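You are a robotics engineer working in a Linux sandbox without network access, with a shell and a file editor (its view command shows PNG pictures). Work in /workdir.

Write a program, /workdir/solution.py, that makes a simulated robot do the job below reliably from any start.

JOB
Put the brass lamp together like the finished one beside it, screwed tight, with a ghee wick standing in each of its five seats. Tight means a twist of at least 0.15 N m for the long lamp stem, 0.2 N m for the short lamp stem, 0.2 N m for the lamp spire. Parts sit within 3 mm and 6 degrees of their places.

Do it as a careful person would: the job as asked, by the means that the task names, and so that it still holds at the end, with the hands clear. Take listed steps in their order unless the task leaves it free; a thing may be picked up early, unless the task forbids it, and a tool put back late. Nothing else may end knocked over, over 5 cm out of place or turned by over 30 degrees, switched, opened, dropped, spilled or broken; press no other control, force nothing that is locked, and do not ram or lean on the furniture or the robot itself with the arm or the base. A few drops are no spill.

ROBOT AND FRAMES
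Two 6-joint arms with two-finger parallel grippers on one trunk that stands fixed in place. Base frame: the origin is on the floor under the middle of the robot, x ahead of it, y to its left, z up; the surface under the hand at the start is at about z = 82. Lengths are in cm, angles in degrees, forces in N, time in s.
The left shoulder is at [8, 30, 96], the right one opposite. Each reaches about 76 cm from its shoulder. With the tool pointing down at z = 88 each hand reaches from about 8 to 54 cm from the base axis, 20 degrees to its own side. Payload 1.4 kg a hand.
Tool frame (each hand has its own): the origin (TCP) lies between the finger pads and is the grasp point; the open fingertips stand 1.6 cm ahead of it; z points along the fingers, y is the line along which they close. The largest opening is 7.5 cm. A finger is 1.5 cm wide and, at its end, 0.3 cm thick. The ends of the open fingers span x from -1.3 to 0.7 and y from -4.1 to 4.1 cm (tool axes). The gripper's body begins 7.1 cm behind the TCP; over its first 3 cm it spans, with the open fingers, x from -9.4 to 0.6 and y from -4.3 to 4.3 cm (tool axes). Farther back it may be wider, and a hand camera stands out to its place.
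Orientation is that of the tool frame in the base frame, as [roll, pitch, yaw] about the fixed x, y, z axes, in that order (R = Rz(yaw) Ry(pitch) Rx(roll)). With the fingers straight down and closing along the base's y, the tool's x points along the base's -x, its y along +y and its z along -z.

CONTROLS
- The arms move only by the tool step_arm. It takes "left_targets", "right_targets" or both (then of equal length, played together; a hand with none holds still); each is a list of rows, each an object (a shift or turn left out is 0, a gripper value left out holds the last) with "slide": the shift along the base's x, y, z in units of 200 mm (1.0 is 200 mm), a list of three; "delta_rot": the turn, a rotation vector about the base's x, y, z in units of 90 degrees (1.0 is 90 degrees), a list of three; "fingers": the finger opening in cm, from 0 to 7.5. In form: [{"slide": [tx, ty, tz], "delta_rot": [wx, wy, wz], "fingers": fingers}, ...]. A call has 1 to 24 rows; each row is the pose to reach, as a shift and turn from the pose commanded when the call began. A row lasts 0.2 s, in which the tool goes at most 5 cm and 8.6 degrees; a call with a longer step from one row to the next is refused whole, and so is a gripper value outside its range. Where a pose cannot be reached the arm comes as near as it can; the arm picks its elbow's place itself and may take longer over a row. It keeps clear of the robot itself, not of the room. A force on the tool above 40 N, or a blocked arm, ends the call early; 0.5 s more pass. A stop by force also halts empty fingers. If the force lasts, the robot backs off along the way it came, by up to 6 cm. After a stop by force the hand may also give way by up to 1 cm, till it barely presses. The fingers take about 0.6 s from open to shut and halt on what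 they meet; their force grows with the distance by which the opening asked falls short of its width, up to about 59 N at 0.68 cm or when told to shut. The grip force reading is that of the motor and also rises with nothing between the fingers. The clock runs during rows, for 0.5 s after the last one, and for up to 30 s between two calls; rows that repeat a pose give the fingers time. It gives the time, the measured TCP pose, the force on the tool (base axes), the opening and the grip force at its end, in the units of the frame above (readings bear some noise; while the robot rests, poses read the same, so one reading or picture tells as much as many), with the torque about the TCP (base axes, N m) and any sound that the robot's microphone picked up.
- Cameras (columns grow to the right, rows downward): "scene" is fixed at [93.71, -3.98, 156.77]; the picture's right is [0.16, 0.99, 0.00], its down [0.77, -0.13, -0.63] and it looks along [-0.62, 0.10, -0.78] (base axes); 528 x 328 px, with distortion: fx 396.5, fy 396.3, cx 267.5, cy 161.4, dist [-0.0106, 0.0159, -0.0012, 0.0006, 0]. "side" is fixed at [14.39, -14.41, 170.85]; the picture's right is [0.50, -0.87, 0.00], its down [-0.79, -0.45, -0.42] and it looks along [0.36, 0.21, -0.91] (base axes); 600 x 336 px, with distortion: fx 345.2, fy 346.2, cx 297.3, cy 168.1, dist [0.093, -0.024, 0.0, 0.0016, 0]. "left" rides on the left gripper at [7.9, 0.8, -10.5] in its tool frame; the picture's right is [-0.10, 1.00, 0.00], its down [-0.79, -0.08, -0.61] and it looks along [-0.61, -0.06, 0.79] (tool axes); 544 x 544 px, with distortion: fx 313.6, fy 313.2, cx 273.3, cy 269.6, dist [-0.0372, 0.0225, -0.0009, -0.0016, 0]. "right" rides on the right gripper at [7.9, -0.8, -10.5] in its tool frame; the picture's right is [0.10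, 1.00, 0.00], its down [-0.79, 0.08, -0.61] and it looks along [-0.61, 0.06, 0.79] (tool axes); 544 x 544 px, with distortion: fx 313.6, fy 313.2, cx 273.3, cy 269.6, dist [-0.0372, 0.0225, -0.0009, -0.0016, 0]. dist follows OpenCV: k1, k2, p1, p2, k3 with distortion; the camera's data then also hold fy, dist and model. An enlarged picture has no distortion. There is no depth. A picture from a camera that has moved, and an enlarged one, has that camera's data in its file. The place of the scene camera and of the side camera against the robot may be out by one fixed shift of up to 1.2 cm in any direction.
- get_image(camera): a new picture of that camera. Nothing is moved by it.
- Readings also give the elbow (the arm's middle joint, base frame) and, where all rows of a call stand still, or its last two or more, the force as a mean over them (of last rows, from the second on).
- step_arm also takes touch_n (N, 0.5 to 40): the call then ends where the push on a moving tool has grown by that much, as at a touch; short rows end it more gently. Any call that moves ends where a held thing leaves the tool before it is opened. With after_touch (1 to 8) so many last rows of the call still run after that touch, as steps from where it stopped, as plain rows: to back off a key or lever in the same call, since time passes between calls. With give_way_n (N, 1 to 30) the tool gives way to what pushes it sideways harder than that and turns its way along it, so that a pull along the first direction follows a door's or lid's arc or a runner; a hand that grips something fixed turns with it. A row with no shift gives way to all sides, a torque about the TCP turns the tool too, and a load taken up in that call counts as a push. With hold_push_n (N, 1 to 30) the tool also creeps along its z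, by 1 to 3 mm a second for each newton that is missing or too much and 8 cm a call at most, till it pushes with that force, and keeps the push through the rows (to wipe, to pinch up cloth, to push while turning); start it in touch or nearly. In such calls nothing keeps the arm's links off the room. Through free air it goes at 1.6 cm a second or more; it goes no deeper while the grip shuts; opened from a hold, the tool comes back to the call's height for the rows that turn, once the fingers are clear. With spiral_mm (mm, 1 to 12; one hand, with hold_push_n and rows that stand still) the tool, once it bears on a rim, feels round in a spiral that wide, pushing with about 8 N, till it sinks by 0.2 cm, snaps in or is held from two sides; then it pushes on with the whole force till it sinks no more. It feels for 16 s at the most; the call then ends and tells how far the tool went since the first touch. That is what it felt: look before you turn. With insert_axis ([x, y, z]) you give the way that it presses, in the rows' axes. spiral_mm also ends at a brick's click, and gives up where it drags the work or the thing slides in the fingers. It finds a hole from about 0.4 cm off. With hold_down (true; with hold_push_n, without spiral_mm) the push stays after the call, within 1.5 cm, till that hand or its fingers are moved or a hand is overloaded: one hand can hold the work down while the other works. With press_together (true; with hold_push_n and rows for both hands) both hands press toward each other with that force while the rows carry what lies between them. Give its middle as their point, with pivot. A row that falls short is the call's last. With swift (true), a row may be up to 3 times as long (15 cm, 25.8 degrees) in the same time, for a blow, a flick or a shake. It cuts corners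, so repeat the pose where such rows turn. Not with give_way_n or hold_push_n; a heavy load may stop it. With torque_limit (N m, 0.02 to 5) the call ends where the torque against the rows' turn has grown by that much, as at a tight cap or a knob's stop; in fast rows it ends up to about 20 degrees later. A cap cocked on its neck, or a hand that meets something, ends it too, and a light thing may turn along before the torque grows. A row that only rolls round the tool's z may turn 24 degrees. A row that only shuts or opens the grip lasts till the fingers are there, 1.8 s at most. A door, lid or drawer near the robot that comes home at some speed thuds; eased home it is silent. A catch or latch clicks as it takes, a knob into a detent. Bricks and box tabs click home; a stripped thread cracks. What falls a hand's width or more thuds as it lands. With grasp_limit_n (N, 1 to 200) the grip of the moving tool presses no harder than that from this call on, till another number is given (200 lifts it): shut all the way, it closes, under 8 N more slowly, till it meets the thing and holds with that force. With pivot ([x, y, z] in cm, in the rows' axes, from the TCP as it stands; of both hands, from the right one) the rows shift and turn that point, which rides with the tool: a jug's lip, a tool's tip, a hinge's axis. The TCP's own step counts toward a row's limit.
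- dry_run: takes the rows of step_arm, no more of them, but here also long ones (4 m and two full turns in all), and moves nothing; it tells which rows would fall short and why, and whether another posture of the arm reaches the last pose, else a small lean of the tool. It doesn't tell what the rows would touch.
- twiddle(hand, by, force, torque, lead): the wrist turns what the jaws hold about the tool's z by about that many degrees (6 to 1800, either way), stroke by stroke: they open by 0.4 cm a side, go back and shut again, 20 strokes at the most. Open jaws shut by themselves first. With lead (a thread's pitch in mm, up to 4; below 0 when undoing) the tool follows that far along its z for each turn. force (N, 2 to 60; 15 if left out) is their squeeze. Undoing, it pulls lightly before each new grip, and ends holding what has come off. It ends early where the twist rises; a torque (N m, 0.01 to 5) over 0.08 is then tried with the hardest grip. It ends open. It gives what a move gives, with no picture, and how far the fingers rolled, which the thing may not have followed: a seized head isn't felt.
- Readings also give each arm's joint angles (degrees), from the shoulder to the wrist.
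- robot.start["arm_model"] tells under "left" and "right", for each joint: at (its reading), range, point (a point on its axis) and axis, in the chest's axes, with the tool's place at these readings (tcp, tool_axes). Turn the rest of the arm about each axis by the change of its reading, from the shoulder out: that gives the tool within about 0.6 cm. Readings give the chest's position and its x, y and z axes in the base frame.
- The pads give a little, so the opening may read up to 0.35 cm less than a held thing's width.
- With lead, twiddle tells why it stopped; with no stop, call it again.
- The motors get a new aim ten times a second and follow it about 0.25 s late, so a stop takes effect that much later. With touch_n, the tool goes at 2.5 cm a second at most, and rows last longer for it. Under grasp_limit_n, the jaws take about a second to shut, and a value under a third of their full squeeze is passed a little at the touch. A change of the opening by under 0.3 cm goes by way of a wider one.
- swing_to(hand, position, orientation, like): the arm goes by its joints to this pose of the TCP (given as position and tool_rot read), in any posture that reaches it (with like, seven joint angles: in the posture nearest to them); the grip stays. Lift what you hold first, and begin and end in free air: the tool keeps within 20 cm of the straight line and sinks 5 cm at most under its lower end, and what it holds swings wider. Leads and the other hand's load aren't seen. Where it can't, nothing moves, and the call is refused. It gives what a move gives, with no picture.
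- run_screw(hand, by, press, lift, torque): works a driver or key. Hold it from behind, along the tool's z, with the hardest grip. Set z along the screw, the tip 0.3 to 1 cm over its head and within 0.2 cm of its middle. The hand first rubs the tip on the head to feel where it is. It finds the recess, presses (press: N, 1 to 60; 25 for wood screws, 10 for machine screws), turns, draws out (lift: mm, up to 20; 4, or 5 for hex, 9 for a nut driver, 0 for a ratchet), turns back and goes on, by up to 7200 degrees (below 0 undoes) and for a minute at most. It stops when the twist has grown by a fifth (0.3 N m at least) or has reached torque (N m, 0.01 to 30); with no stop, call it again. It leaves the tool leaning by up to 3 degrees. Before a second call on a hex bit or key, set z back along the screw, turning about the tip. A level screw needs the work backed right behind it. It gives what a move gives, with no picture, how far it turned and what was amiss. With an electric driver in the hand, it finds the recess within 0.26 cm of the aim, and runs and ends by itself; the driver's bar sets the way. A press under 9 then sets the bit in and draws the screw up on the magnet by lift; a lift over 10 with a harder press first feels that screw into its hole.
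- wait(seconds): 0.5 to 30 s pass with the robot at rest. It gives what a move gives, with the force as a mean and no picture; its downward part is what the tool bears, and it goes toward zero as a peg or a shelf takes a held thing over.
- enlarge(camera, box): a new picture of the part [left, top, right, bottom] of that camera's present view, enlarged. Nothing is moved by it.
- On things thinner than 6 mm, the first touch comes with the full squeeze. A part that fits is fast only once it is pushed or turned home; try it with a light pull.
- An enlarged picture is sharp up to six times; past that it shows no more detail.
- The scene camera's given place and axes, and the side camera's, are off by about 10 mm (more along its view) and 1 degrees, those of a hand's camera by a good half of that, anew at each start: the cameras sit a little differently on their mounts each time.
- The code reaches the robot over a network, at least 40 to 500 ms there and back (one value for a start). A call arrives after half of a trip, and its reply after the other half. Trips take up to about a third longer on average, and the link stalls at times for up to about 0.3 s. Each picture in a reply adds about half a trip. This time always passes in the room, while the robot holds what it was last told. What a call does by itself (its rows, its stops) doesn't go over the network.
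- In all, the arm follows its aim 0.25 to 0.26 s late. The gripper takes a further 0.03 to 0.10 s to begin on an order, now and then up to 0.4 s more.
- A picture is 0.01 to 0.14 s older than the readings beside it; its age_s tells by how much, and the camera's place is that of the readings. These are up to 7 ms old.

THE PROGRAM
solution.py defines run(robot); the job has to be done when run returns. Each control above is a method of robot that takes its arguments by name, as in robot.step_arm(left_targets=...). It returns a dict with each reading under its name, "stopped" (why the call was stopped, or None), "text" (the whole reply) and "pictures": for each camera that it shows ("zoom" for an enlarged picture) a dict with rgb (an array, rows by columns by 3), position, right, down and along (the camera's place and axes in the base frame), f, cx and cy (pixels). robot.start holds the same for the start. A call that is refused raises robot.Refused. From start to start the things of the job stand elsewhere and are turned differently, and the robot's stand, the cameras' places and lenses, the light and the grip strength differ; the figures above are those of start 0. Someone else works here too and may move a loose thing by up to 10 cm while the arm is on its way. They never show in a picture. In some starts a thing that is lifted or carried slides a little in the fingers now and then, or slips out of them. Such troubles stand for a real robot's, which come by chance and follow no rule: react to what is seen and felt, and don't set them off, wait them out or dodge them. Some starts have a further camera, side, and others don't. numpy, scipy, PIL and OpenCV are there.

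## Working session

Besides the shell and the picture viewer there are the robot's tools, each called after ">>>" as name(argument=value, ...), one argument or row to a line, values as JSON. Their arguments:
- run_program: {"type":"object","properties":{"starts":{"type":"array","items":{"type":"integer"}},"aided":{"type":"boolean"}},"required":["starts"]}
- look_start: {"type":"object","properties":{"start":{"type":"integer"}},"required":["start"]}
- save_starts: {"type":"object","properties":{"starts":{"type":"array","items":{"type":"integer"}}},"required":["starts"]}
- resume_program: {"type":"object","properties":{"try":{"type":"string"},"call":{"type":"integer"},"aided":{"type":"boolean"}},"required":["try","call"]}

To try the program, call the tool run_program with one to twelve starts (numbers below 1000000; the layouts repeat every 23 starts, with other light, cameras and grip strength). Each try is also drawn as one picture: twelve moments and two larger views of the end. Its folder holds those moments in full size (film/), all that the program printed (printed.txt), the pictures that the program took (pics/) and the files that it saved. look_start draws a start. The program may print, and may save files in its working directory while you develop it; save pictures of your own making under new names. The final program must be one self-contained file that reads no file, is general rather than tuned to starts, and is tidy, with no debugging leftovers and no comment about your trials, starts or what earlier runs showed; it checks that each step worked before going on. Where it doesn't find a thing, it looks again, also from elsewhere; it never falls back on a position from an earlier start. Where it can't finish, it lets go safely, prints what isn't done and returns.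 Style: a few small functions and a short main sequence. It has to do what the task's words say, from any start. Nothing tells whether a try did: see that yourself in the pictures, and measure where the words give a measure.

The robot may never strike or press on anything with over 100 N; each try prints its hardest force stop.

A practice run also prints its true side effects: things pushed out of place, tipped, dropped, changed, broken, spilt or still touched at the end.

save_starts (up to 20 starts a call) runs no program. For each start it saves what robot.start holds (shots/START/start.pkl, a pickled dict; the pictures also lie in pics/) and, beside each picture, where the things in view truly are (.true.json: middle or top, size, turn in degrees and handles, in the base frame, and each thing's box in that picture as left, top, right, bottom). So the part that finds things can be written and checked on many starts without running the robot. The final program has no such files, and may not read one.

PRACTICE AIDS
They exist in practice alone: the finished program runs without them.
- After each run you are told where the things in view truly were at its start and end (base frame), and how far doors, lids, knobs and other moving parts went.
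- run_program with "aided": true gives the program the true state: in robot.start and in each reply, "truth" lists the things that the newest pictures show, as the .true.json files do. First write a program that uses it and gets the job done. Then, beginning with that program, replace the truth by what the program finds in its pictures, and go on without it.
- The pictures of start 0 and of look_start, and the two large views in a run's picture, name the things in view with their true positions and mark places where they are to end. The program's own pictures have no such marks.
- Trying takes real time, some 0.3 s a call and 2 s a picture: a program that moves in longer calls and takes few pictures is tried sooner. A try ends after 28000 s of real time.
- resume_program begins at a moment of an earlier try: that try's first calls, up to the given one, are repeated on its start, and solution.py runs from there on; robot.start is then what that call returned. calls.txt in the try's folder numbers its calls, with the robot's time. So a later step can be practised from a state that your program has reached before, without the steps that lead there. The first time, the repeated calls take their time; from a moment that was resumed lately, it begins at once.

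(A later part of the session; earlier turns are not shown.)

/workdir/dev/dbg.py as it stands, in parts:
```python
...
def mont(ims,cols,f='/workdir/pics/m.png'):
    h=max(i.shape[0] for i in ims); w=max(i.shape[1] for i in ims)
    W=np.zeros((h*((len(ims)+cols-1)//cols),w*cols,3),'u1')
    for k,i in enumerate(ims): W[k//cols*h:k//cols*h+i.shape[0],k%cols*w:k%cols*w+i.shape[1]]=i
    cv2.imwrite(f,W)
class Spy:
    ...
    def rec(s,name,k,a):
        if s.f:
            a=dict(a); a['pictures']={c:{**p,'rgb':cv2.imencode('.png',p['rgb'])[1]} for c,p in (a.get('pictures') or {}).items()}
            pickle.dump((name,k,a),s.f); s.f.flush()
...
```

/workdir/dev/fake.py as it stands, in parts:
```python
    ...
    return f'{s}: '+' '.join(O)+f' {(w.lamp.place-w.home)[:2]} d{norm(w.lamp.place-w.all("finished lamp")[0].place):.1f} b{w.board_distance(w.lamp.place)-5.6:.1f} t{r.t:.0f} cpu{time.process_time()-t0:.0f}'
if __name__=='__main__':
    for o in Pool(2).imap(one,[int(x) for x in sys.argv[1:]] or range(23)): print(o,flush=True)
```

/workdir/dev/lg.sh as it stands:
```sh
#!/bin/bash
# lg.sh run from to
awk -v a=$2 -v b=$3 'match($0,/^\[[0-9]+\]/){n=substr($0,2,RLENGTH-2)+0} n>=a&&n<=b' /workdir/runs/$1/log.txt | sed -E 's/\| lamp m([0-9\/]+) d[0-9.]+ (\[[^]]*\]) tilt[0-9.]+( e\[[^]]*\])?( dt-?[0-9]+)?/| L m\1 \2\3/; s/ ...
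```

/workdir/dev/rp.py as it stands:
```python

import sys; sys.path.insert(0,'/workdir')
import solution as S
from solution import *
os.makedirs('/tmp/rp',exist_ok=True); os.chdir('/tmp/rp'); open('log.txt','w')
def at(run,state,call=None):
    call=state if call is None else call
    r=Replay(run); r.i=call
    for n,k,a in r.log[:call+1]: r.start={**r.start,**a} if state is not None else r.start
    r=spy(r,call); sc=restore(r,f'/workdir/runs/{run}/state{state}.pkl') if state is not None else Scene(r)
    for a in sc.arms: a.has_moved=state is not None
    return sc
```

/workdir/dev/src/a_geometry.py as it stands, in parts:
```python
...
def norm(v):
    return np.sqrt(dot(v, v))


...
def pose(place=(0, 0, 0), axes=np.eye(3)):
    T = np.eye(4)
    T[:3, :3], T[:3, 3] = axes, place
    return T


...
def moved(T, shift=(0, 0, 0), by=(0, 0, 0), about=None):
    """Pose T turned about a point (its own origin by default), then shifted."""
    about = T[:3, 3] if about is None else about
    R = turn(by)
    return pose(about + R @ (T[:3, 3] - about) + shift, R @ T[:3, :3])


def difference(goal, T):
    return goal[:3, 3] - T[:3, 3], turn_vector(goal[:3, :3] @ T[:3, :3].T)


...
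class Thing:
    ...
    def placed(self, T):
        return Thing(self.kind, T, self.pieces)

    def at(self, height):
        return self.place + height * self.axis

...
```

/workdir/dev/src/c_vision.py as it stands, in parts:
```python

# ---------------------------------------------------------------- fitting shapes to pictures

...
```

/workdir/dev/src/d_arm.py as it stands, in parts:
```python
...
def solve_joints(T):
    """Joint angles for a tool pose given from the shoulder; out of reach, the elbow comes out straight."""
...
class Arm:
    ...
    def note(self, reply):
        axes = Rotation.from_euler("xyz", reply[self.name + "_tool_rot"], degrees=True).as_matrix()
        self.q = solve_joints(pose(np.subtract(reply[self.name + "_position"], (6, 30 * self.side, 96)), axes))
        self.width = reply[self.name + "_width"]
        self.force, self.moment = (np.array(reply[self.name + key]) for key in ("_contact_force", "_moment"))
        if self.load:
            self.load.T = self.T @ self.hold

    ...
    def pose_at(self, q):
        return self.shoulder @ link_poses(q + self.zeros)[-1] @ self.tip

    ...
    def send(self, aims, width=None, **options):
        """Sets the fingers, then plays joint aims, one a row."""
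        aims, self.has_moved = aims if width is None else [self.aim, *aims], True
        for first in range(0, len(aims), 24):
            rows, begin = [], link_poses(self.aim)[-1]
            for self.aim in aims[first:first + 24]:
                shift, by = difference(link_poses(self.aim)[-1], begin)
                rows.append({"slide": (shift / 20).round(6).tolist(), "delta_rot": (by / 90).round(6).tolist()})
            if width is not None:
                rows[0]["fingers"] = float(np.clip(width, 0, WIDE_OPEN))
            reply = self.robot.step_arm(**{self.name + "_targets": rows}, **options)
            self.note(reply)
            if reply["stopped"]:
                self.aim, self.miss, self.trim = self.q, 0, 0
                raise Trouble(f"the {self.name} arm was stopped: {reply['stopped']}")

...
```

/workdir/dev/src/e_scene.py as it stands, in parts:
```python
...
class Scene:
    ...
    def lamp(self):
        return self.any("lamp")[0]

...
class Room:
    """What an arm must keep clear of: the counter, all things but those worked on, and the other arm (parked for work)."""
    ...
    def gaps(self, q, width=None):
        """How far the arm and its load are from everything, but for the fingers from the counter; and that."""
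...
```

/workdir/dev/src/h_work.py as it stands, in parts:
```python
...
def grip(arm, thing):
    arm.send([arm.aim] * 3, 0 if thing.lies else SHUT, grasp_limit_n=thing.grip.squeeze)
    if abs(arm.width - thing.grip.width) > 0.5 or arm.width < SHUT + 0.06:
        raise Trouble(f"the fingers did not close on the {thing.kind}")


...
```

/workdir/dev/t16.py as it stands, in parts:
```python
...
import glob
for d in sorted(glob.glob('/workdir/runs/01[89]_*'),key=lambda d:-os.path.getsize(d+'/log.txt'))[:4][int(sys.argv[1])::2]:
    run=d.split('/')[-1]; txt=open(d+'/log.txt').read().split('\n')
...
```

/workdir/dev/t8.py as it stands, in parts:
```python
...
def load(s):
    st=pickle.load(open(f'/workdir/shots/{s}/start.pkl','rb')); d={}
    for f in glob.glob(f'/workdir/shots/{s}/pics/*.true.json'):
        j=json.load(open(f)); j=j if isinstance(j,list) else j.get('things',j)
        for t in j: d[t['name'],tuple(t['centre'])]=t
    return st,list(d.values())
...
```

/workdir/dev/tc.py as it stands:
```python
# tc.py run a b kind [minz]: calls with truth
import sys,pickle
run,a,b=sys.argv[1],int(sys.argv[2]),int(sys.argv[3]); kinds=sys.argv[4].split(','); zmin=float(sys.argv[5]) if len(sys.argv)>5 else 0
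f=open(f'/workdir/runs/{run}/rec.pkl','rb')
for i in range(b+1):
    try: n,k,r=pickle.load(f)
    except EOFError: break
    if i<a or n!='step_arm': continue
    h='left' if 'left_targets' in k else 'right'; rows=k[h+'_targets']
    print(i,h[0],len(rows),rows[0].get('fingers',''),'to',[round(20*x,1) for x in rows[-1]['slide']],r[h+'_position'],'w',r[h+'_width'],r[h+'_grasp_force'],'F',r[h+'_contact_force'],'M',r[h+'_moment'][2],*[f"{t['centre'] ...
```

View /workdir/pics/m.png

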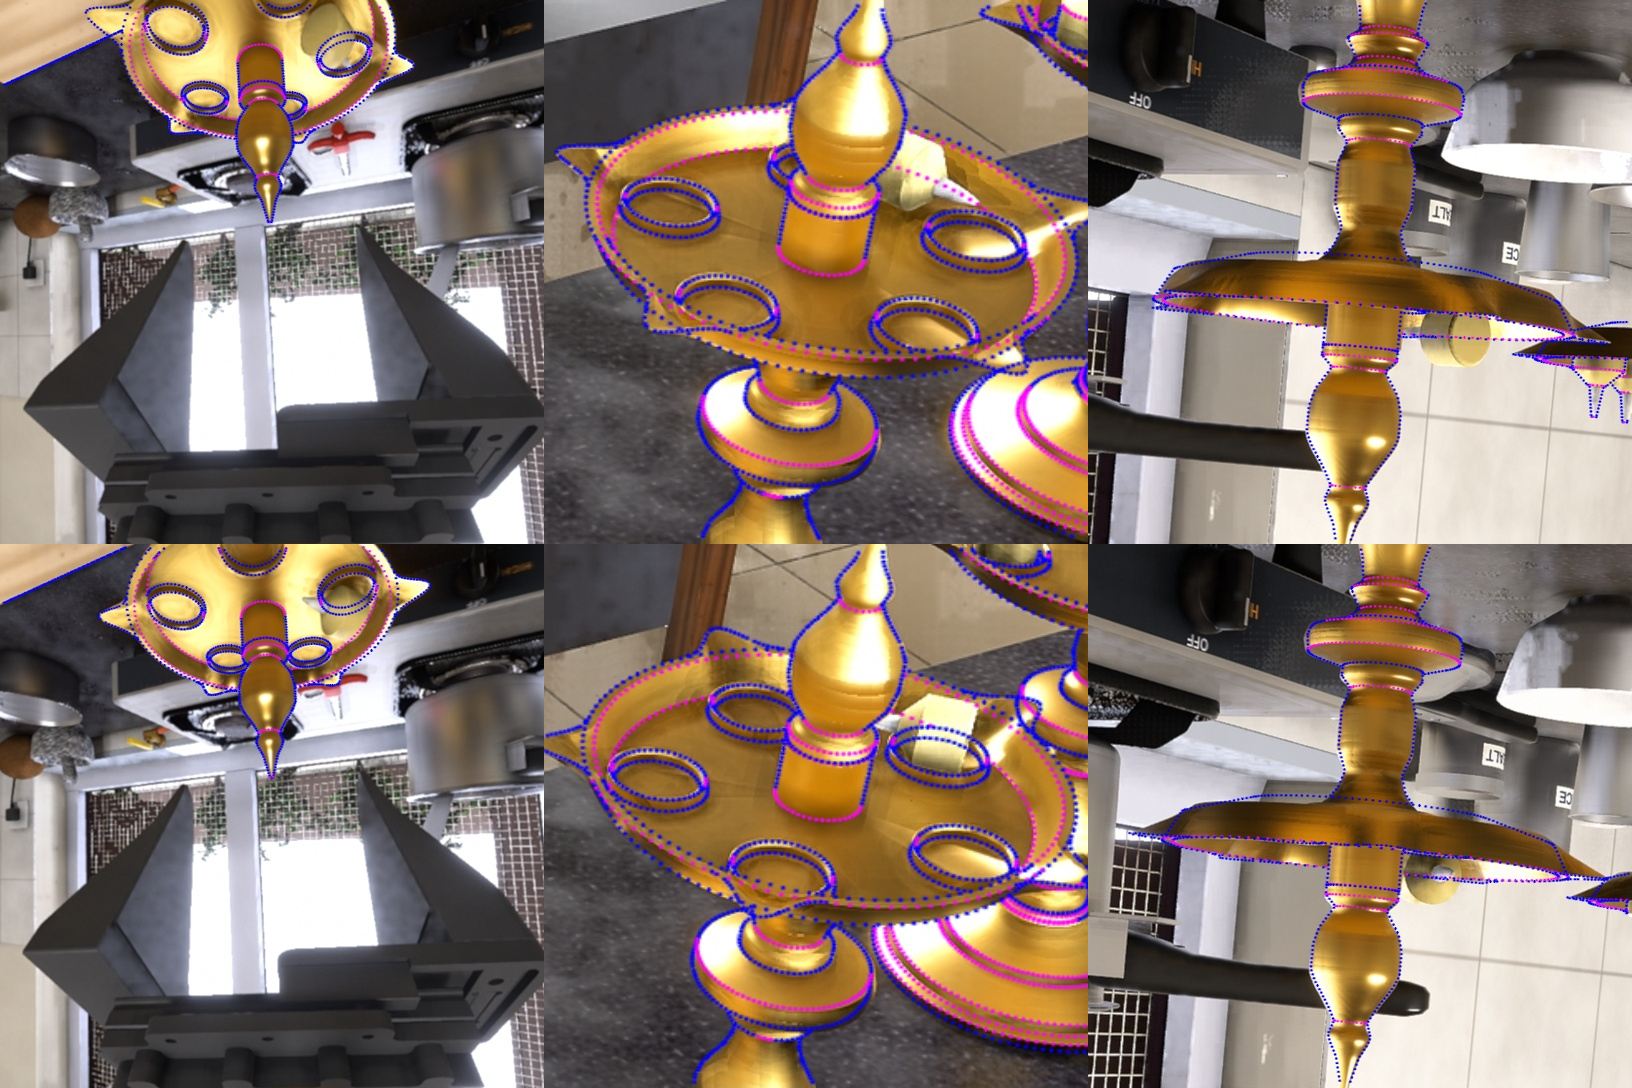

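```bash
cd /workdir/dev; F='^ finis\|free_hand\|STATE\|^ wick\|^ colla\|^ spire'; echo == 73; ./lg.sh 020_start73 448 497 200 | grep -v "$F"; echo == 52; ./lg.sh 020_start52 690 752 180 | grep -v "$F"; echo == 63;  ./lg.sh 020_start63 618 786 180 | grep -v "$F"; echo == 82; ./lg.sh 020_start82 625 637 180 | grep -v "$F"
```

```text
== 73
[450] l| dish m80/71/77 d0.06 [ 48.14 18.32 101.81] tilt1.3 e[-0.06 -0.34 0.11] dt0 | L m68/40/67 [48.11 18.29 82. ] e[-0.09 -0.41 0. ] hold[-0.09 -0.01 0.48]
[454] l| dish m77/70/68 d0.20 [48.18 18.45 98.61] tilt0.3 e[-0.06 -0.3 0.11] dt-1 | L m64/24/69 [48.11 18.3 82. ] e[-0.09 -0.4 0. ] hold[-0.09 -0. 0.49]
[458] l| L m52 [48.09 19.12 82. ] e[-0.11 0.42 0. ] | dish m78 d0.18 [48.06 18.38 98.37] tilt0.4 e[-0.08 -0.37 -0.13] dt0
[461] l| L m31/31/79 [48.34 18.91 82. ] e[0.14 0.21 0. ] | dish m77/77/70 d0.21 [48.02 18.45 98.56] tilt0.2 e[-0.11 -0.3 0.06] dt0
[461] TROUBLE the dish does not sit in its place ['attempt', 'assemble', 'mount', 'join']
[463] survey 
[496] TROUBLE the lamp was not found ['attempt', 'assemble', 'survey', 'lamp', 'any']
[496] survey 
== 52
[690] -> grip w2.89 f52.0 at[-0.08 -0.02 0.1 ]
[693] -> stroke 0.35 spire [([53.1, 18.5, 104.6], -89.0, 0, 101.1)] | foot [([53.1, 18.5, 84.2], 48.0, 0, 82.0)]
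[695] find_yaw -18
[698] look l tip 0.46 0.6
[698] -> find_yaw 58 dish [([53.2, 17.9, 99.8], 5.0, 0, 98.5)]
[698] turn_lamp 
[700] l| spire m82 d0.06 [ 53.83 19.18 101.16] tilt0.5 e[0.71 0.7 0.06] dt0
[702] l| spire m73 d0.02 [ 53.82 19.17 101.17] tilt0.4 e[0.74 0.68 0.07] dt0
[704] l| spire m75 d0.03 [ 53.85 19.16 101.19] tilt0.5 e[0.76 0.69 0.09] dt1
[709] l| L m68 [53.98 19.14 82. ] e[0.88 0.64 0. ] | spire m21 d0.06 [ 53.79 19.18 101.21] tilt0.5 e[0.7 0.71 0.11] dt0
[709] TROUBLE the spire is not where it was expected ['attempt', 'assemble', 'set_wick', 'turn_lamp', 'stroke', 'look', 'look']
[714] survey 
[751] l| L m71/62/74 [54.14 19.1 82. ] e[1.04 0.6 0. ]
[751] -> survey 11 views lost [] done 6 
 lamp m67 [54.07 19. 82. ] tilt0 e[0.97 0.5 0. ] dt0 
[751] set_wick 
[751] TROUBLE the wick can't be brought to the lamp ['attempt', 'assemble', 'set_wick', 'bring']
== 63
[621] l| L m64/65/72 [52.29 22.67 82. ] e[ 0.19 -0.23 0. ]
[621] set_wick 
[621] turn_lamp 
[623] l| spire m74 d0.11 [ 52.38 22.72 101.22] tilt1.0 e[ 0.29 -0.24 0.12] dt1
[625] l| spire m96 d0.11 [ 52.42 22.66 101.14] tilt0.6 e[ 0.35 -0.25 0.04] dt1
[627] l| spire m93 d0.03 [ 52.41 22.66 101.16] tilt1.1 e[ 0.37 -0.27 0.06] dt1
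[631] l| L m71 [52.45 23.12 82. ] e[0.35 0.22 0. ] | spire m21 d0.08 [ 52.43 22.72 101.21] tilt1.0 e[ 0.39 -0.2 0.11] dt1
[631] TROUBLE the spire is not where it was expected ['attempt', 'assemble', 'set_wick', 'turn_lamp', 'stroke', 'look', 'look']
[636] survey 
[673] l| L m71/66/68 [52.56 23.54 82. ] e[0.46 0.64 0. ]
[673] -> survey 11 views lost [] done 6 
 lamp m69 [52.55 23.49 82. ] tilt0 e[0.45 0.59 0. ] dt0 
[673] set_wick 
[673] carry_out wick left take[ 0.64 36.1 56. 56. ] leave[ 1.52 -37.66 56. 56. ] to [46.96 -0.39 82.9 ] tilt0
[675] l| wick m67 d1.07 [56.59 22.3 98.89] tilt24.6 e[ 2. -5.06 -0.45] dt25
[677] l| wick m39 d0.07 [56.59 22.3 98.96] tilt24.6 e[ 2.06 -5.05 -0.38] dt25
[679] l| wick m32 d0.30 [56.61 22.04 98.81] tilt19.7 e[ 2.1 -5.17 -0.47] dt20
[681] TROUBLE the fingers did not close on the wick ['attempt', 'assemble', 'set_wick', 'bring', 'carry_out', 'pick_up', 'grip']
[686] survey 
[723] l| L m77/70/72 [52.55 23.53 82. ] e[0.45 0.63 0. ]
[723] -> survey 11 views lost [] done 6 
 lamp m68 [52.54 23.48 82. ] tilt0 e[0.44 0.58 0. ] dt0 
[723] set_wick 
[723] carry_out wick left take[ 0.39 35.92 56. 56. ] leave[ 1.52 -37.5 56. 56. ] to [46.96 -0.38 82.9 ] tilt0
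[725] l| wick m58 d0.96 [56.53 22.26 98.95] tilt32.0 e[ 2.15 -5.23 -0.49] dt32
[727] l| wick m42 d2.16 [56.84 20.22 98.31] tilt58.4 e[ 0.84 -6.93 -1.64] dt58
[729] l| wick m50 d0.83 [57.29 20.07 97.63] tilt78.4 e[ 1.1 -7.13 -2.85] dt78
[743] TROUBLE the fingers did not close on the wick ['attempt', 'assemble', 'set_wick', 'bring', 'carry_out', 'pick_up', 'grip']
[748] survey 
[785] l| L m70/66/70 [53.58 22.74 82. ] e[0.38 0.64 0. ]
[785] -> survey 11 views lost [] done 6 
 lamp m72 [53.56 22.71 82. ] tilt0 e[0.36 0.61 0. ] dt0 
[785] set_wick 
[785] TROUBLE the wick can't be brought to the lamp ['attempt', 'assemble', 'set_wick', 'bring']
[785] END t1620 cpu458 real2512
== 82
[626] look l tip 0.65 0.5
[626] -> find_yaw 92 dish [([47.7, 29.4, 99.8], 110.0, 0, 98.5)]
[626] turn_lamp 
[628] l| spire m77 d0.07 [ 45.4 28.96 101.19] tilt1.1 e[-1.76 -0.16 0.09] dt1
[630] l| spire m86 d0.07 [ 45.46 28.97 101.16] tilt1.1 e[-1.71 -0.14 0.06] dt1
[632] l| spire m88 d0.03 [ 45.43 28.96 101.15] tilt0.2 e[-1.67 -0.15 0.05] dt0
[636] l| L m81 [45.63 29.3 82. ] e[-1.47 0.2 0. ] | spire m21 d0.05 [ 45.48 28.96 101.18] tilt0.1 e[-1.63 -0.14 0.08] dt0
[636] TROUBLE the spire is not where it was expected ['attempt', 'assemble', 'set_wick', 'turn_lamp', 'stroke', 'look', 'look']
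```

```bash
cd /workdir/dev; F='^ finis\|free_hand\|STATE\|^ wick\|^ colla\|^ spire\|^ dish\|^ short'; echo == 81; ./lg.sh 020_start81 39 94 180 | grep -v "$F" | tail -12; python3 tc.py 020_start81 84 96 long; echo == 85; ./lg.sh 020_start85 866 882 180 | grep -v "$F"; python3 tc.py 020_start85 878 885 wick | sed -E 's/\[[0-9., ]*100.8\]t0//g'; echo == 55; ./lg.sh 020_start55 360 377 180 | grep -v "$F";  python3 tc.py 020_start55 368 378 short; python3 tc.py 020_start55 444 446 short;  python3 tc.py 020_start55 773 775 spire
```

```text
== 81
[71] put_down 
[74] r| long m79 d0.63 [ 49.02 -16.48 86.48] tilt108.3 e[-0.05 0.76 0.16] dt1 hold[-0.11 -0.01 0.95]
[76] r| long m82 d0.22 [ 48.93 -16.56 86.4 ] tilt108.2 e[-0.06 0.76 0.18] dt1 hold[-0.1 -0.01 0.92]
[81] r| long m91 d0.94 [ 48.51 -17.47 84.13] tilt94.3 e[-0.12 0.83 0.06] dt-1
[81] carry_out long stem right take[ 1.43 -48.07 40. -54.33] leave[ 0.61 -78.88 -48. -48. ] to [43.48 -8.2 82.9 ] tilt0
[83] r| long m92 d0.12 [ 48.46 -17.46 84.25] tilt96.1 e[-0.17 0.82 0.03] dt1
[85] r| long m87 d0.03 [ 48.45 -17.45 84.22] tilt95.5 e[-0.19 0.84 0.05] dt1
[87] r| long m85 d0.01 [ 48.44 -17.45 84.23] tilt95.5 e[-0.19 0.84 0.07] dt1
[90] -> grip w3.6 f56.9 at[0.06 0.04 0.95]
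[91] -> pick_up w0.0 F[ 0.9 0.9 -2.5] short[ 0.05 -0.17 0.43 0.62 0.68 -0.02] sag[ 0. -1.18 -0.79 -0.8 -1.56 0.05] [ 49.15 -17.29 87.47] e[0.45 0.92 3.21] dt2
[91] put_down 
[93] TROUBLE the right arm was stopped: stopped in row 1 (right hand): the held thing left the tool; the commanded pose is now the measured one ['attempt', 'assemble', 'mount', 'br
84 r 5  to [1.4, -2.7, -7.2] [45.25, -14.19, 90.15] w 5.9 0.0 F [-0.4, 1.7, 1.5] M -0.06 [45.4, -14.7, 83.7]t95 
86 r 3  to [0.9, -1.2, -4.0] [46.52, -15.72, 86.18] w 5.9 0.1 F [0.3, 1.3, 2.2] M -0.06 [45.4, -14.7, 83.7]t95 
88 r 1  to [0.3, -0.4, -1.3] [46.78, -16.11, 84.73] w 5.9 0.1 F [-5.1, -1.5, 1.0] M -0.02 [45.4, -14.7, 83.7]t95 
89 r 1  to [0.5, 0.3, 1.1] [46.87, -16.07, 84.87] w 5.9 0.1 F [-1.3, -2.2, -2.1] M 0.02 [45.4, -14.7, 83.7]t95 
90 r 4 0.0 to [0.0, 0.0, 0.0] [46.89, -16.08, 84.91] w 3.6 56.9 F [-2.4, -0.6, -0.7] M -0.04 [45.3, -14.8, 83.7]t95 
91 r 4  to [1.0, 0.1, 4.3] [47.63, -15.9, 88.09] w 0.0 41.3 F [0.9, 0.9, -2.5] M 0.03 [45.5, -14.6, 83.7]t95 
92 r 17  to [-4.3, 7.4, -1.6] [47.88, -15.75, 88.68] w 0.0 41.3 F [-0.9, 1.5, 1.9] M -0.04 [45.5, -14.6, 83.7]t95 STOP
93 r 1 0.22 to [0.0, 0.0, 0.0] [47.86, -15.72, 88.67] w 0.2 0.1 F [-0.9, -1.6, 0.7] M -0.02 [45.5, -14.6, 83.7]t95 
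94 r 1 0.22 to [0.0, 0.0, 0.0] [47.86, -15.72, 88.66] w 0.2 0.0 F [-1.3, -0.1, 0.3] M -0.02 [45.5, -14.6, 83.7]t95 
95 r 1  to [-0.0, 0.0, -0.0] [47.85, -15.73, 88.66] w 0.2 0.0 F [-0.7, -1.1, 0.9] M -0.04 [45.5, -14.6, 83.7]t95 
96 r 1 2.4000000000000004 to [0.0, 0.0, 0.0] [47.8, -15.71, 88.56] w 2.39 0.1 F [-2.3, -2.1, 0.8] M -0.01 [45.5, -14.6, 83.7]t95 
== 85
[869] l| L m66/66/69 [52.78 27.86 82. ] e[-0.52 1.26 0. ]
[869] set_wick 
[869] carry_out wick right take[ 1.6 22.01 36. 36. ] leave[ 1.6 36.41 36. 36. ] to [41.1 -2.55 82.9 ] tilt0
[873] r| wick m85 d0.06 [ 50.37 -10.92 82.61] tilt29.1 e[-0.34 1.11 0.12] dt-1
[875] r| wick m92 d0.05 [ 50.36 -10.94 82.66] tilt30.2 e[-0.37 1.06 0.15] dt0
[877] r| wick m83 d0.12 [ 50.26 -11. 82.69] tilt30.9 e[-0.43 0.98 0.17] dt1
[880] -> grip w0.68 f4.2 at[ 0.12 -0.12 0.79]
[881] TROUBLE the right arm was stopped: stopped in row 3 (right hand): the held thing left the tool; the commanded pose is now the measured one ['attempt', 'assemble', 'set_wick',
878 r 1  to [1.1, 0.4, -0.7] [50.02, -13.69, 85.35] w 2.0 0.1 F [-4.9, -2.4, -0.7] M -0.08     [50.6, -12.8, 83.9]t31 
879 r 1  to [-0.0, -0.1, 0.8] [50.19, -13.69, 85.45] w 2.0 0.0 F [-2.9, -0.7, -0.7] M 0.04     [50.7, -12.7, 83.9]t30 
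880 r 4 0.22 to [0.0, 0.0, 0.0] [50.26, -13.54, 85.55] w 0.68 4.2 F [0.9, -0.5, 0.0] M 0.04     [50.9, -12.8, 83.9]t29 
881 r 3  to [0.2, 0.1, 2.5] [50.42, -13.6, 87.02] w 0.24 4.9 F [0.0, -0.2, 0.6] M 0.0     [51.5, -12.9, 85.0]t9 STOP
882 r 1 0.22 to [0.0, 0.0, 0.0] [50.42, -13.61, 87.02] w 0.24 4.7 F [0.3, 0.2, 0.4] M 0.0     [51.5, -12.9, 85.0]t9 
883 r 1  to [0.0, -0.0, -0.0] [50.42, -13.61, 87.02] w 0.24 5.0 F [-1.2, 0.2, -0.2] M 0.05     [51.5, -12.9, 85.0]t9 
884 r 1 1.64 to [0.0, 0.0, 0.0] [50.41, -13.6, 87.01] w 1.63 0.2 F [0.2, 0.0, 0.8] M 0.0     [52.0, -12.4, 83.6]t0 
885 r 12  to [-3.8, -1.7, 11.5] [46.47, -15.26, 97.38] w 1.63 0.0 F [3.5, 1.1, -1.4] M -0.03     [52.0, -12.4, 83.6]t0 
== 55
[361] l| L m75 [56.13 22.26 82. ] e[0.53 1.06 0. ] | short m91 d0.15 [56. 22.08 93.92] tilt0.5 e[0.42 0.92 0.12] dt0
[362] -> grip w3.49 f55.5 at[-0.23 -0.03 0.21]
[365] -> stroke 0.15 short stem [([55.6, 21.2, 98.0], -115.0, 0, 93.7)] | foot [([55.6, 21.2, 84.2], -21.0, 0, 82.0)]
[367] l| L m82 [56.09 22.22 82. ] e[0.49 1.02 0. ] | short m91 d0.13 [56.01 22.12 93.86] tilt0.5 e[0.44 0.94 0.16] dt0
[368] -> grip w3.44 f56.2 at[-0.12 -0.04 0.24]
[371] -> stroke 0.43 short stem [([56.5, 21.9, 98.0], 143.0, 0, 93.7)] | foot [([56.5, 21.9, 84.2], -41.0, 0, 82.0)]
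[373] l| L m93 [56.7 22.85 82. ] e[0.2 0.95 0. ] | short m88 d0.08 [56.74 22.87 93.79] tilt0.6 e[0.29 0.97 0.09] dt1
[375] -> grip w3.43 f56.0 at[-0.01 -0.15 0.29]
[376] TROUBLE the left arm was stopped: stopped in row 12 (left hand): the arm was blocked; the commanded pose is now the measured one ['attempt', 'assemble', 'mount', 'screw_tight
368 l 4 0.22 to [0.0, 0.0, 0.0] [56.09, 21.4, 97.95] w 3.44 56.2 F [1.9, -2.4, 2.7] M -0.06 [55.6, 21.2, 98.0]t0 
369 l 21  to [-4.1, 1.0, -7.8] [56.48, 22.03, 97.46] w 3.44 56.1 F [-2.3, -1.0, 11.6] M 0.43 [56.5, 21.9, 98.0]t0 
370 l 3  to [4.5, -0.3, 7.5] [56.66, 21.97, 97.8] w 3.44 55.8 F [-4.4, -1.5, 0.3] M 0.1 [56.5, 21.9, 98.0]t0 
371 l 1 5.4399999999999995 to [0.0, 0.0, 0.0] [56.65, 21.99, 97.81] w 5.39 0.0 F [-1.1, -0.2, 0.2] M 0.01 [56.5, 21.9, 98.0]t0 
372 l 9  to [0.4, -0.2, -0.2] [56.63, 21.98, 97.4] w 5.39 0.0 F [-6.1, 2.8, -1.5] M -0.14 [56.5, 21.9, 98.0]t0 
374 l 1  to [0.5, 0.1, 0.4] [56.96, 21.95, 97.71] w 5.39 0.0 F [-5.7, 0.9, -1.9] M 0.02 [56.5, 21.9, 98.0]t0 
375 l 4 0.22 to [0.0, 0.0, 0.0] [57.03, 22.09, 97.72] w 3.43 56.0 F [-2.7, 0.0, 0.1] M -0.01 [56.5, 21.9, 98.0]t0 
376 l 12  to [-8.6, 0.5, -9.1] [55.25, 22.1, 97.73] w 3.39 56.0 F [-0.3, 0.3, 0.0] M 0.13 [55.0, 22.0, 98.0]t0 STOP
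377 l 1  to [0.0, 0.0, 0.0] [55.24, 22.1, 97.74] w 3.39 55.9 F [-1.1, -0.2, 1.0] M 0.14 [55.0, 22.0, 98.0]t0 
378 l 1 5.390000000000001 to [0.0, 0.0, 0.0] [55.24, 22.12, 97.73] w 5.41 0.1 F [0.7, -0.6, 0.3] M 0.01 [55.0, 22.0, 98.0]t0 
444 l 1  to [0.3, -0.0, 0.8] [57.6, 21.59, 97.62] w 5.4 0.0 F [3.0, -0.6, -0.9] M -0.01 [57.1, 21.6, 98.0]t0 
445 l 4 0.22 to [0.0, 0.0, 0.0] [57.59, 21.63, 97.61] w 3.42 56.2 F [-1.3, 1.0, 0.4] M 0.05 [57.1, 21.6, 98.0]t0 
446 l 13  to [-8.7, 0.8, -10.5] [55.2, 21.6, 97.59] w 3.37 56.3 F [-2.2, -0.4, 0.5] M 0.14 [54.9, 21.5, 98.0]t0 STOP
773 l 1  to [-0.1, -0.0, -0.1] [54.89, 21.51, 102.63] w 4.88 0.1 F [5.3, -1.9, 2.0] M 0.01 [54.5, 21.3, 104.6]t0 
774 l 4 0.22 to [0.0, 0.0, 0.0] [54.88, 21.42, 102.65] w 2.92 56.0 F [3.0, 0.8, -0.5] M -0.01 [54.5, 21.3, 104.6]t0 
775 l 13  to [-4.2, 1.1, -9.5] [56.07, 21.65, 102.61] w 2.81 56.0 F [-1.0, 0.0, 0.0] M 0.0 [55.5, 21.7, 104.6]t0 STOP
```

```bash
cd /workdir/dev; cat > t17.py <<'E'
import sys; sys.path.insert(0,'/workdir/dev')
from rp import *
import glob,re
def bare(d):
    f=open(d+'/rec.pkl','rb'); out=[]
    while 1:
        try: n,k,a=pickle.load(f)
        except EOFError: return out
        a['pictures']=None; out.append((n,k,a))
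def meas(a,h='left'): return pose(np.subtract(a[h+'_position'],(6,30 if h=='left' else -30,96)),Rotation.from_euler('xyz',a[h+'_tool_rot'],degrees=True).as_matrix())
def commanded(L,h='left'):
    C=meas(L[0][2],h); out={}
    for i,(n,k,a) in enumerate(L):
        if n=='step_arm':
            if h+'_targets' in k: out[i]=[moved(C,20*np.array(r['slide']),90*np.array(r['delta_rot'])) for r in k[h+'_targets']]; C=out[i][-1]
            if a['stopped']: C=meas(a,h)
    return out
if __name__=='__main__':
  rows=[]
  for d in sorted(glob.glob('/workdir/runs/020_*')):
    L=bare(d); C=commanded(L); txt=open(d+'/log.txt').read()
    tw=collections.defaultdict(list)
    for m in re.finditer(r'\[(\d+)\]   -> stroke (\S+) (\w+)',txt): tw[m[3]].append(float(m[2]))
    print(d[-2:],*[f'{k} free {np.median(v):.2f} max {max([x for x in v if x<.25]):.2f} {[x for x in v if x>=.25]}' for k,v in tw.items()])
    for i in C:
        if 'grasp_limit_n' in L[i-1][1] and len(C[i])>8 and L[i-1][1]['grasp_limit_n']>10:
            q0,q1=solve_joints(meas(L[i][2])),solve_joints(C[i][-1]); e=difference(C[i][-1],meas(L[i][2]))
            rows.append((abs(q1-q0).max(),norm(e[0]),norm(e[1]),d[-2:],i,bool(L[i][2]['stopped']),q1-q0))
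  for r in sorted(rows,key=lambda r:-r[1])[:14]: print('%.1f %.1f %.1f'%r[:3],*r[3:])
E
python3 t17.py
```

```text
52 long free 0.10 max 0.13 [0.53, 0.44] short free 0.10 max 0.19 [0.42, 0.45] spire free 0.11 max 0.12 [0.45, 0.5, 0.29, 0.35]
55 long free 0.06 max 0.09 [0.28, 0.47, 0.44] short free 0.12 max 0.15 [0.43, 0.27, 0.42, 0.34, 0.47] spire free 0.08 max 0.13 [0.35, 0.33, 0.6, 0.34]
63 long free 0.10 max 0.13 [0.47, 0.49] short free 0.08 max 0.12 [0.3, 0.48, 0.49] spire free 0.07 max 0.14 [0.46, 0.51]
73 long free 0.10 max 0.15 [0.41, 0.41] short free 0.11 max 0.13 [0.25, 0.41, 0.55]
81 long free 0.07 max 0.11 [0.4, 0.42] short free 0.08 max 0.20 [0.47, 0.51] spire free 0.08 max 0.18 [0.48, 0.5, 0.34]
82 long free 0.07 max 0.09 [0.27, 0.41, 0.48] short free 0.08 max 0.17 [0.36, 0.49] spire free 0.08 max 0.11 [0.44, 0.52, 0.31, 0.35]
85 long free 0.12 max 0.19 [0.35, 0.43] short free 0.10 max 0.14 [0.43, 0.45] spire free 0.10 max 0.15 [0.38, 0.57, 0.29]
91 long free 0.06 max 0.10 [0.42, 0.43] short free 0.11 max 0.16 [0.49, 0.53] spire free 0.07 max 0.15 [0.49, 0.49]
15.4 11.2 21.8 55 376 True [ 0.31  4.61  2.86 15.36 -1.05  2.7 ]
12.4 10.7 19.8 55 446 True [ 0.07  4.39  3.74 12.41  0.46  2.1 ]
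12.1 9.6 18.4 55 775 True [ 0.09  4.49  3.03 12.1   0.3   4.14]
8.3 9.0 16.0 52 204 False [-0.38  5.34  2.57  8.31 -1.44  1.99]
10.8 8.8 17.5 52 618 False [ 0.03  4.32  3.32 10.77  0.14  3.23]
10.2 8.8 16.2 55 438 False [ 0.4   4.4   3.08 10.18  2.86  2.55]
10.6 8.7 16.9 55 369 False [-0.06  4.95  2.5  10.62  2.05  1.82]
8.5 8.5 17.1 55 345 False [ 0.07  4.91  2.84  8.54  4.5  -0.24]
10.8 8.5 17.0 55 837 False [ 0.12  4.15  2.96 10.77 -0.04  3.85]
8.7 8.4 16.8 55 300 False [0.01 4.97 2.77 8.7  3.76 0.1 ]
8.4 8.4 17.0 55 314 False [-0.04  5.27  2.51  8.4   4.29 -0.42]
9.1 8.4 16.9 55 293 False [-0.2   5.2   2.3   9.08  4.04  0.28]
8.9 8.4 17.4 55 321 False [ 0.03  5.08  2.43  8.9   4.56 -0.46]
8.3 8.4 17.0 55 333 False [ 0.13  4.92  2.86  8.26  4.07 -0.64]
```

```bash
cd /workdir/dev; cat > /tmp/m.py <<'E'
import sys; sys.path.insert(0,'/workdir/dev')
from t17 import *
sc=at('020_start91',585); arm=sc.left
L=bare('/workdir/runs/020_start91'); C=commanded(L); room=Room(sc,arm)
for T in C[586]:
    q=solve_joints(T); w=arm.load.placed(arm.pose_at(q)@arm.hold)
    print(q,w.place-sc.lamp.place,'r%.1f'%norm((w.place-sc.lamp.place)[:2]),'tilt%.0f'%w.tilt,np.array(room.gaps(q)))
print(solve_joints(meas(L[586][2])), L[585][2]['time'],L[586][2]['time'])
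arm.note(L[586][2]); print(arm.load.place-sc.lamp.place)
print(np.array([50.5,20.3,100.3])-[51.1,16.1,82])
E
python3 /tmp/m.py
```

```text
[-53.25  44.32  57.96  36.59  -2.41   0.25] [ -9.19 -32.58   7.71] r33.8 tilt2 [6.   8.94]
[-53.11  38.99  60.9   39.36  -2.42   0.38] [-10.35 -30.88  10.31] r32.6 tilt1 [ 6.   11.54]
[-52.98  33.65  63.84  42.12  -2.43   0.51] [-11.62 -29.04  12.73] r31.3 tilt1 [ 6.   13.96]
[-52.84  28.32  66.79  44.89  -2.44   0.63] [-13.02 -27.08  14.96] r30.0 tilt1 [ 6.   16.19]
[-48.68  25.88  67.74  46.49  -2.5    0.66] [-10.98 -23.86  16.13] r26.3 tilt0 [ 6.   17.36]
[-44.53  23.43  68.7   48.09  -2.57   0.69] [ -9.26 -20.53  17.25] r22.5 tilt0 [ 6.   18.48]
[-40.37  20.99  69.65  49.69  -2.63   0.72] [ -7.88 -17.12  18.32] r18.8 tilt0 [ 6.   19.55]
[-36.22  18.55  70.61  51.29  -2.7    0.75] [ -6.83 -13.68  19.34] r15.3 tilt0 [ 6.   21.31]
[-32.07  16.1   71.57  52.89  -2.76   0.78] [ -6.1  -10.23  20.3 ] r11.9 tilt0 [ 4.19 22.44]
[-27.91  13.66  72.52  54.49  -2.83   0.81] [-5.7  -6.81 21.22] r8.9 tilt0 [ 2.77 23.35]
[-23.76  11.22  73.48  56.09  -2.89   0.84] [-5.61 -3.44 22.08] r6.6 tilt0 [ 3.54 24.21]
[-19.6    8.77  74.43  57.69  -2.96   0.87] [-5.82 -0.16 22.88] r5.8 tilt0 [ 3.15 25.02]
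[-15.45   6.33  75.39  59.28  -3.02   0.9 ] [-6.32  3.01 23.63] r7.0 tilt0 [ 4.5  25.77]
[-11.3    3.89  76.34  60.88  -3.09   0.93] [-7.08  6.04 24.33] r9.3 tilt0 [ 6.   26.46]
[-11.48   9.41  73.82  57.74  -3.09   0.66] [-4.07  5.34 22.86] r6.7 tilt0 [ 3.96 24.99]
[-11.66  14.93  71.29  54.59  -3.09   0.38] [-1.16  4.64 21.12] r4.8 tilt1 [ 1.98 23.25]
[-11.84  20.45  68.76  51.44  -3.09   0.11] [ 1.61  3.95 19.13] r4.3 tilt1 [ 1.3  21.25]
[-12.03  17.33  70.21  54.18  -2.76   0.45] 1093.4 1098.0
[-0.39  4.33 20.08]
[-0.6  4.2 18.3]
```

```bash
cd /workdir/dev; cat > /tmp/m.py <<'E'
import sys; sys.path.insert(0,'/workdir/dev')
from rp import *
def pics(run,ns):
    f=open(f'/workdir/runs/{run}/rec.pkl','rb'); out=[]
    for i in range(max(ns)+1):
        n,k,a=pickle.load(f)
        if i in ns: out+=[cv2.imdecode(p['rgb'],1) for p in a['pictures'].values()]
    return out
def pale(rgb):
    r,g,b=cv2.GaussianBlur(rgb.astype('f4'),(0,0),1.2).transpose(2,0,1)
    hue=(g-b)/(r-b+8); sat=(r-b)/(r+10)
    return hue,sat,r
ims=[]; P_=[]
for run,n in (('020_start91',632),('020_start91',698),('020_start63',673),('020_start52',751),('019_start58',782),('020_start85',869)):
    for im in pics(run,[n-2,n-1]):
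        P_.append(im); h,s,r=pale(im)
        m=cv2.applyColorMap((np.clip((h-.5)/.5,0,1)*255).astype('u1'),cv2.COLORMAP_JET); m[s<.18]=0; m[r>245]//=2
        f=lambda x: cv2.resize(x[:272,100:440] if x.shape[0]==x.shape[1] else x[x.shape[0]//8:x.shape[0]*3//4,x.shape[1]//5:x.shape[1]*4//5],(420,290))
        ims+=[f(im[...,::-1]),f(m)]
print([i.shape for i in P_]); mont(ims,4)
E
python3 /tmp/m.py
```

```text
[(544, 544, 3), (328, 528, 3), (544, 544, 3), (328, 528, 3), (544, 544, 3), (328, 528, 3), (544, 544, 3), (328, 528, 3), (544, 544, 3), (328, 528, 3), (544, 544, 3), (328, 528, 3)]/tmp/m.py:11: RuntimeWarning: divide by zero encountered in divide
  hue=(g-b)/(r-b+8); sat=(r-b)/(r+10)
```

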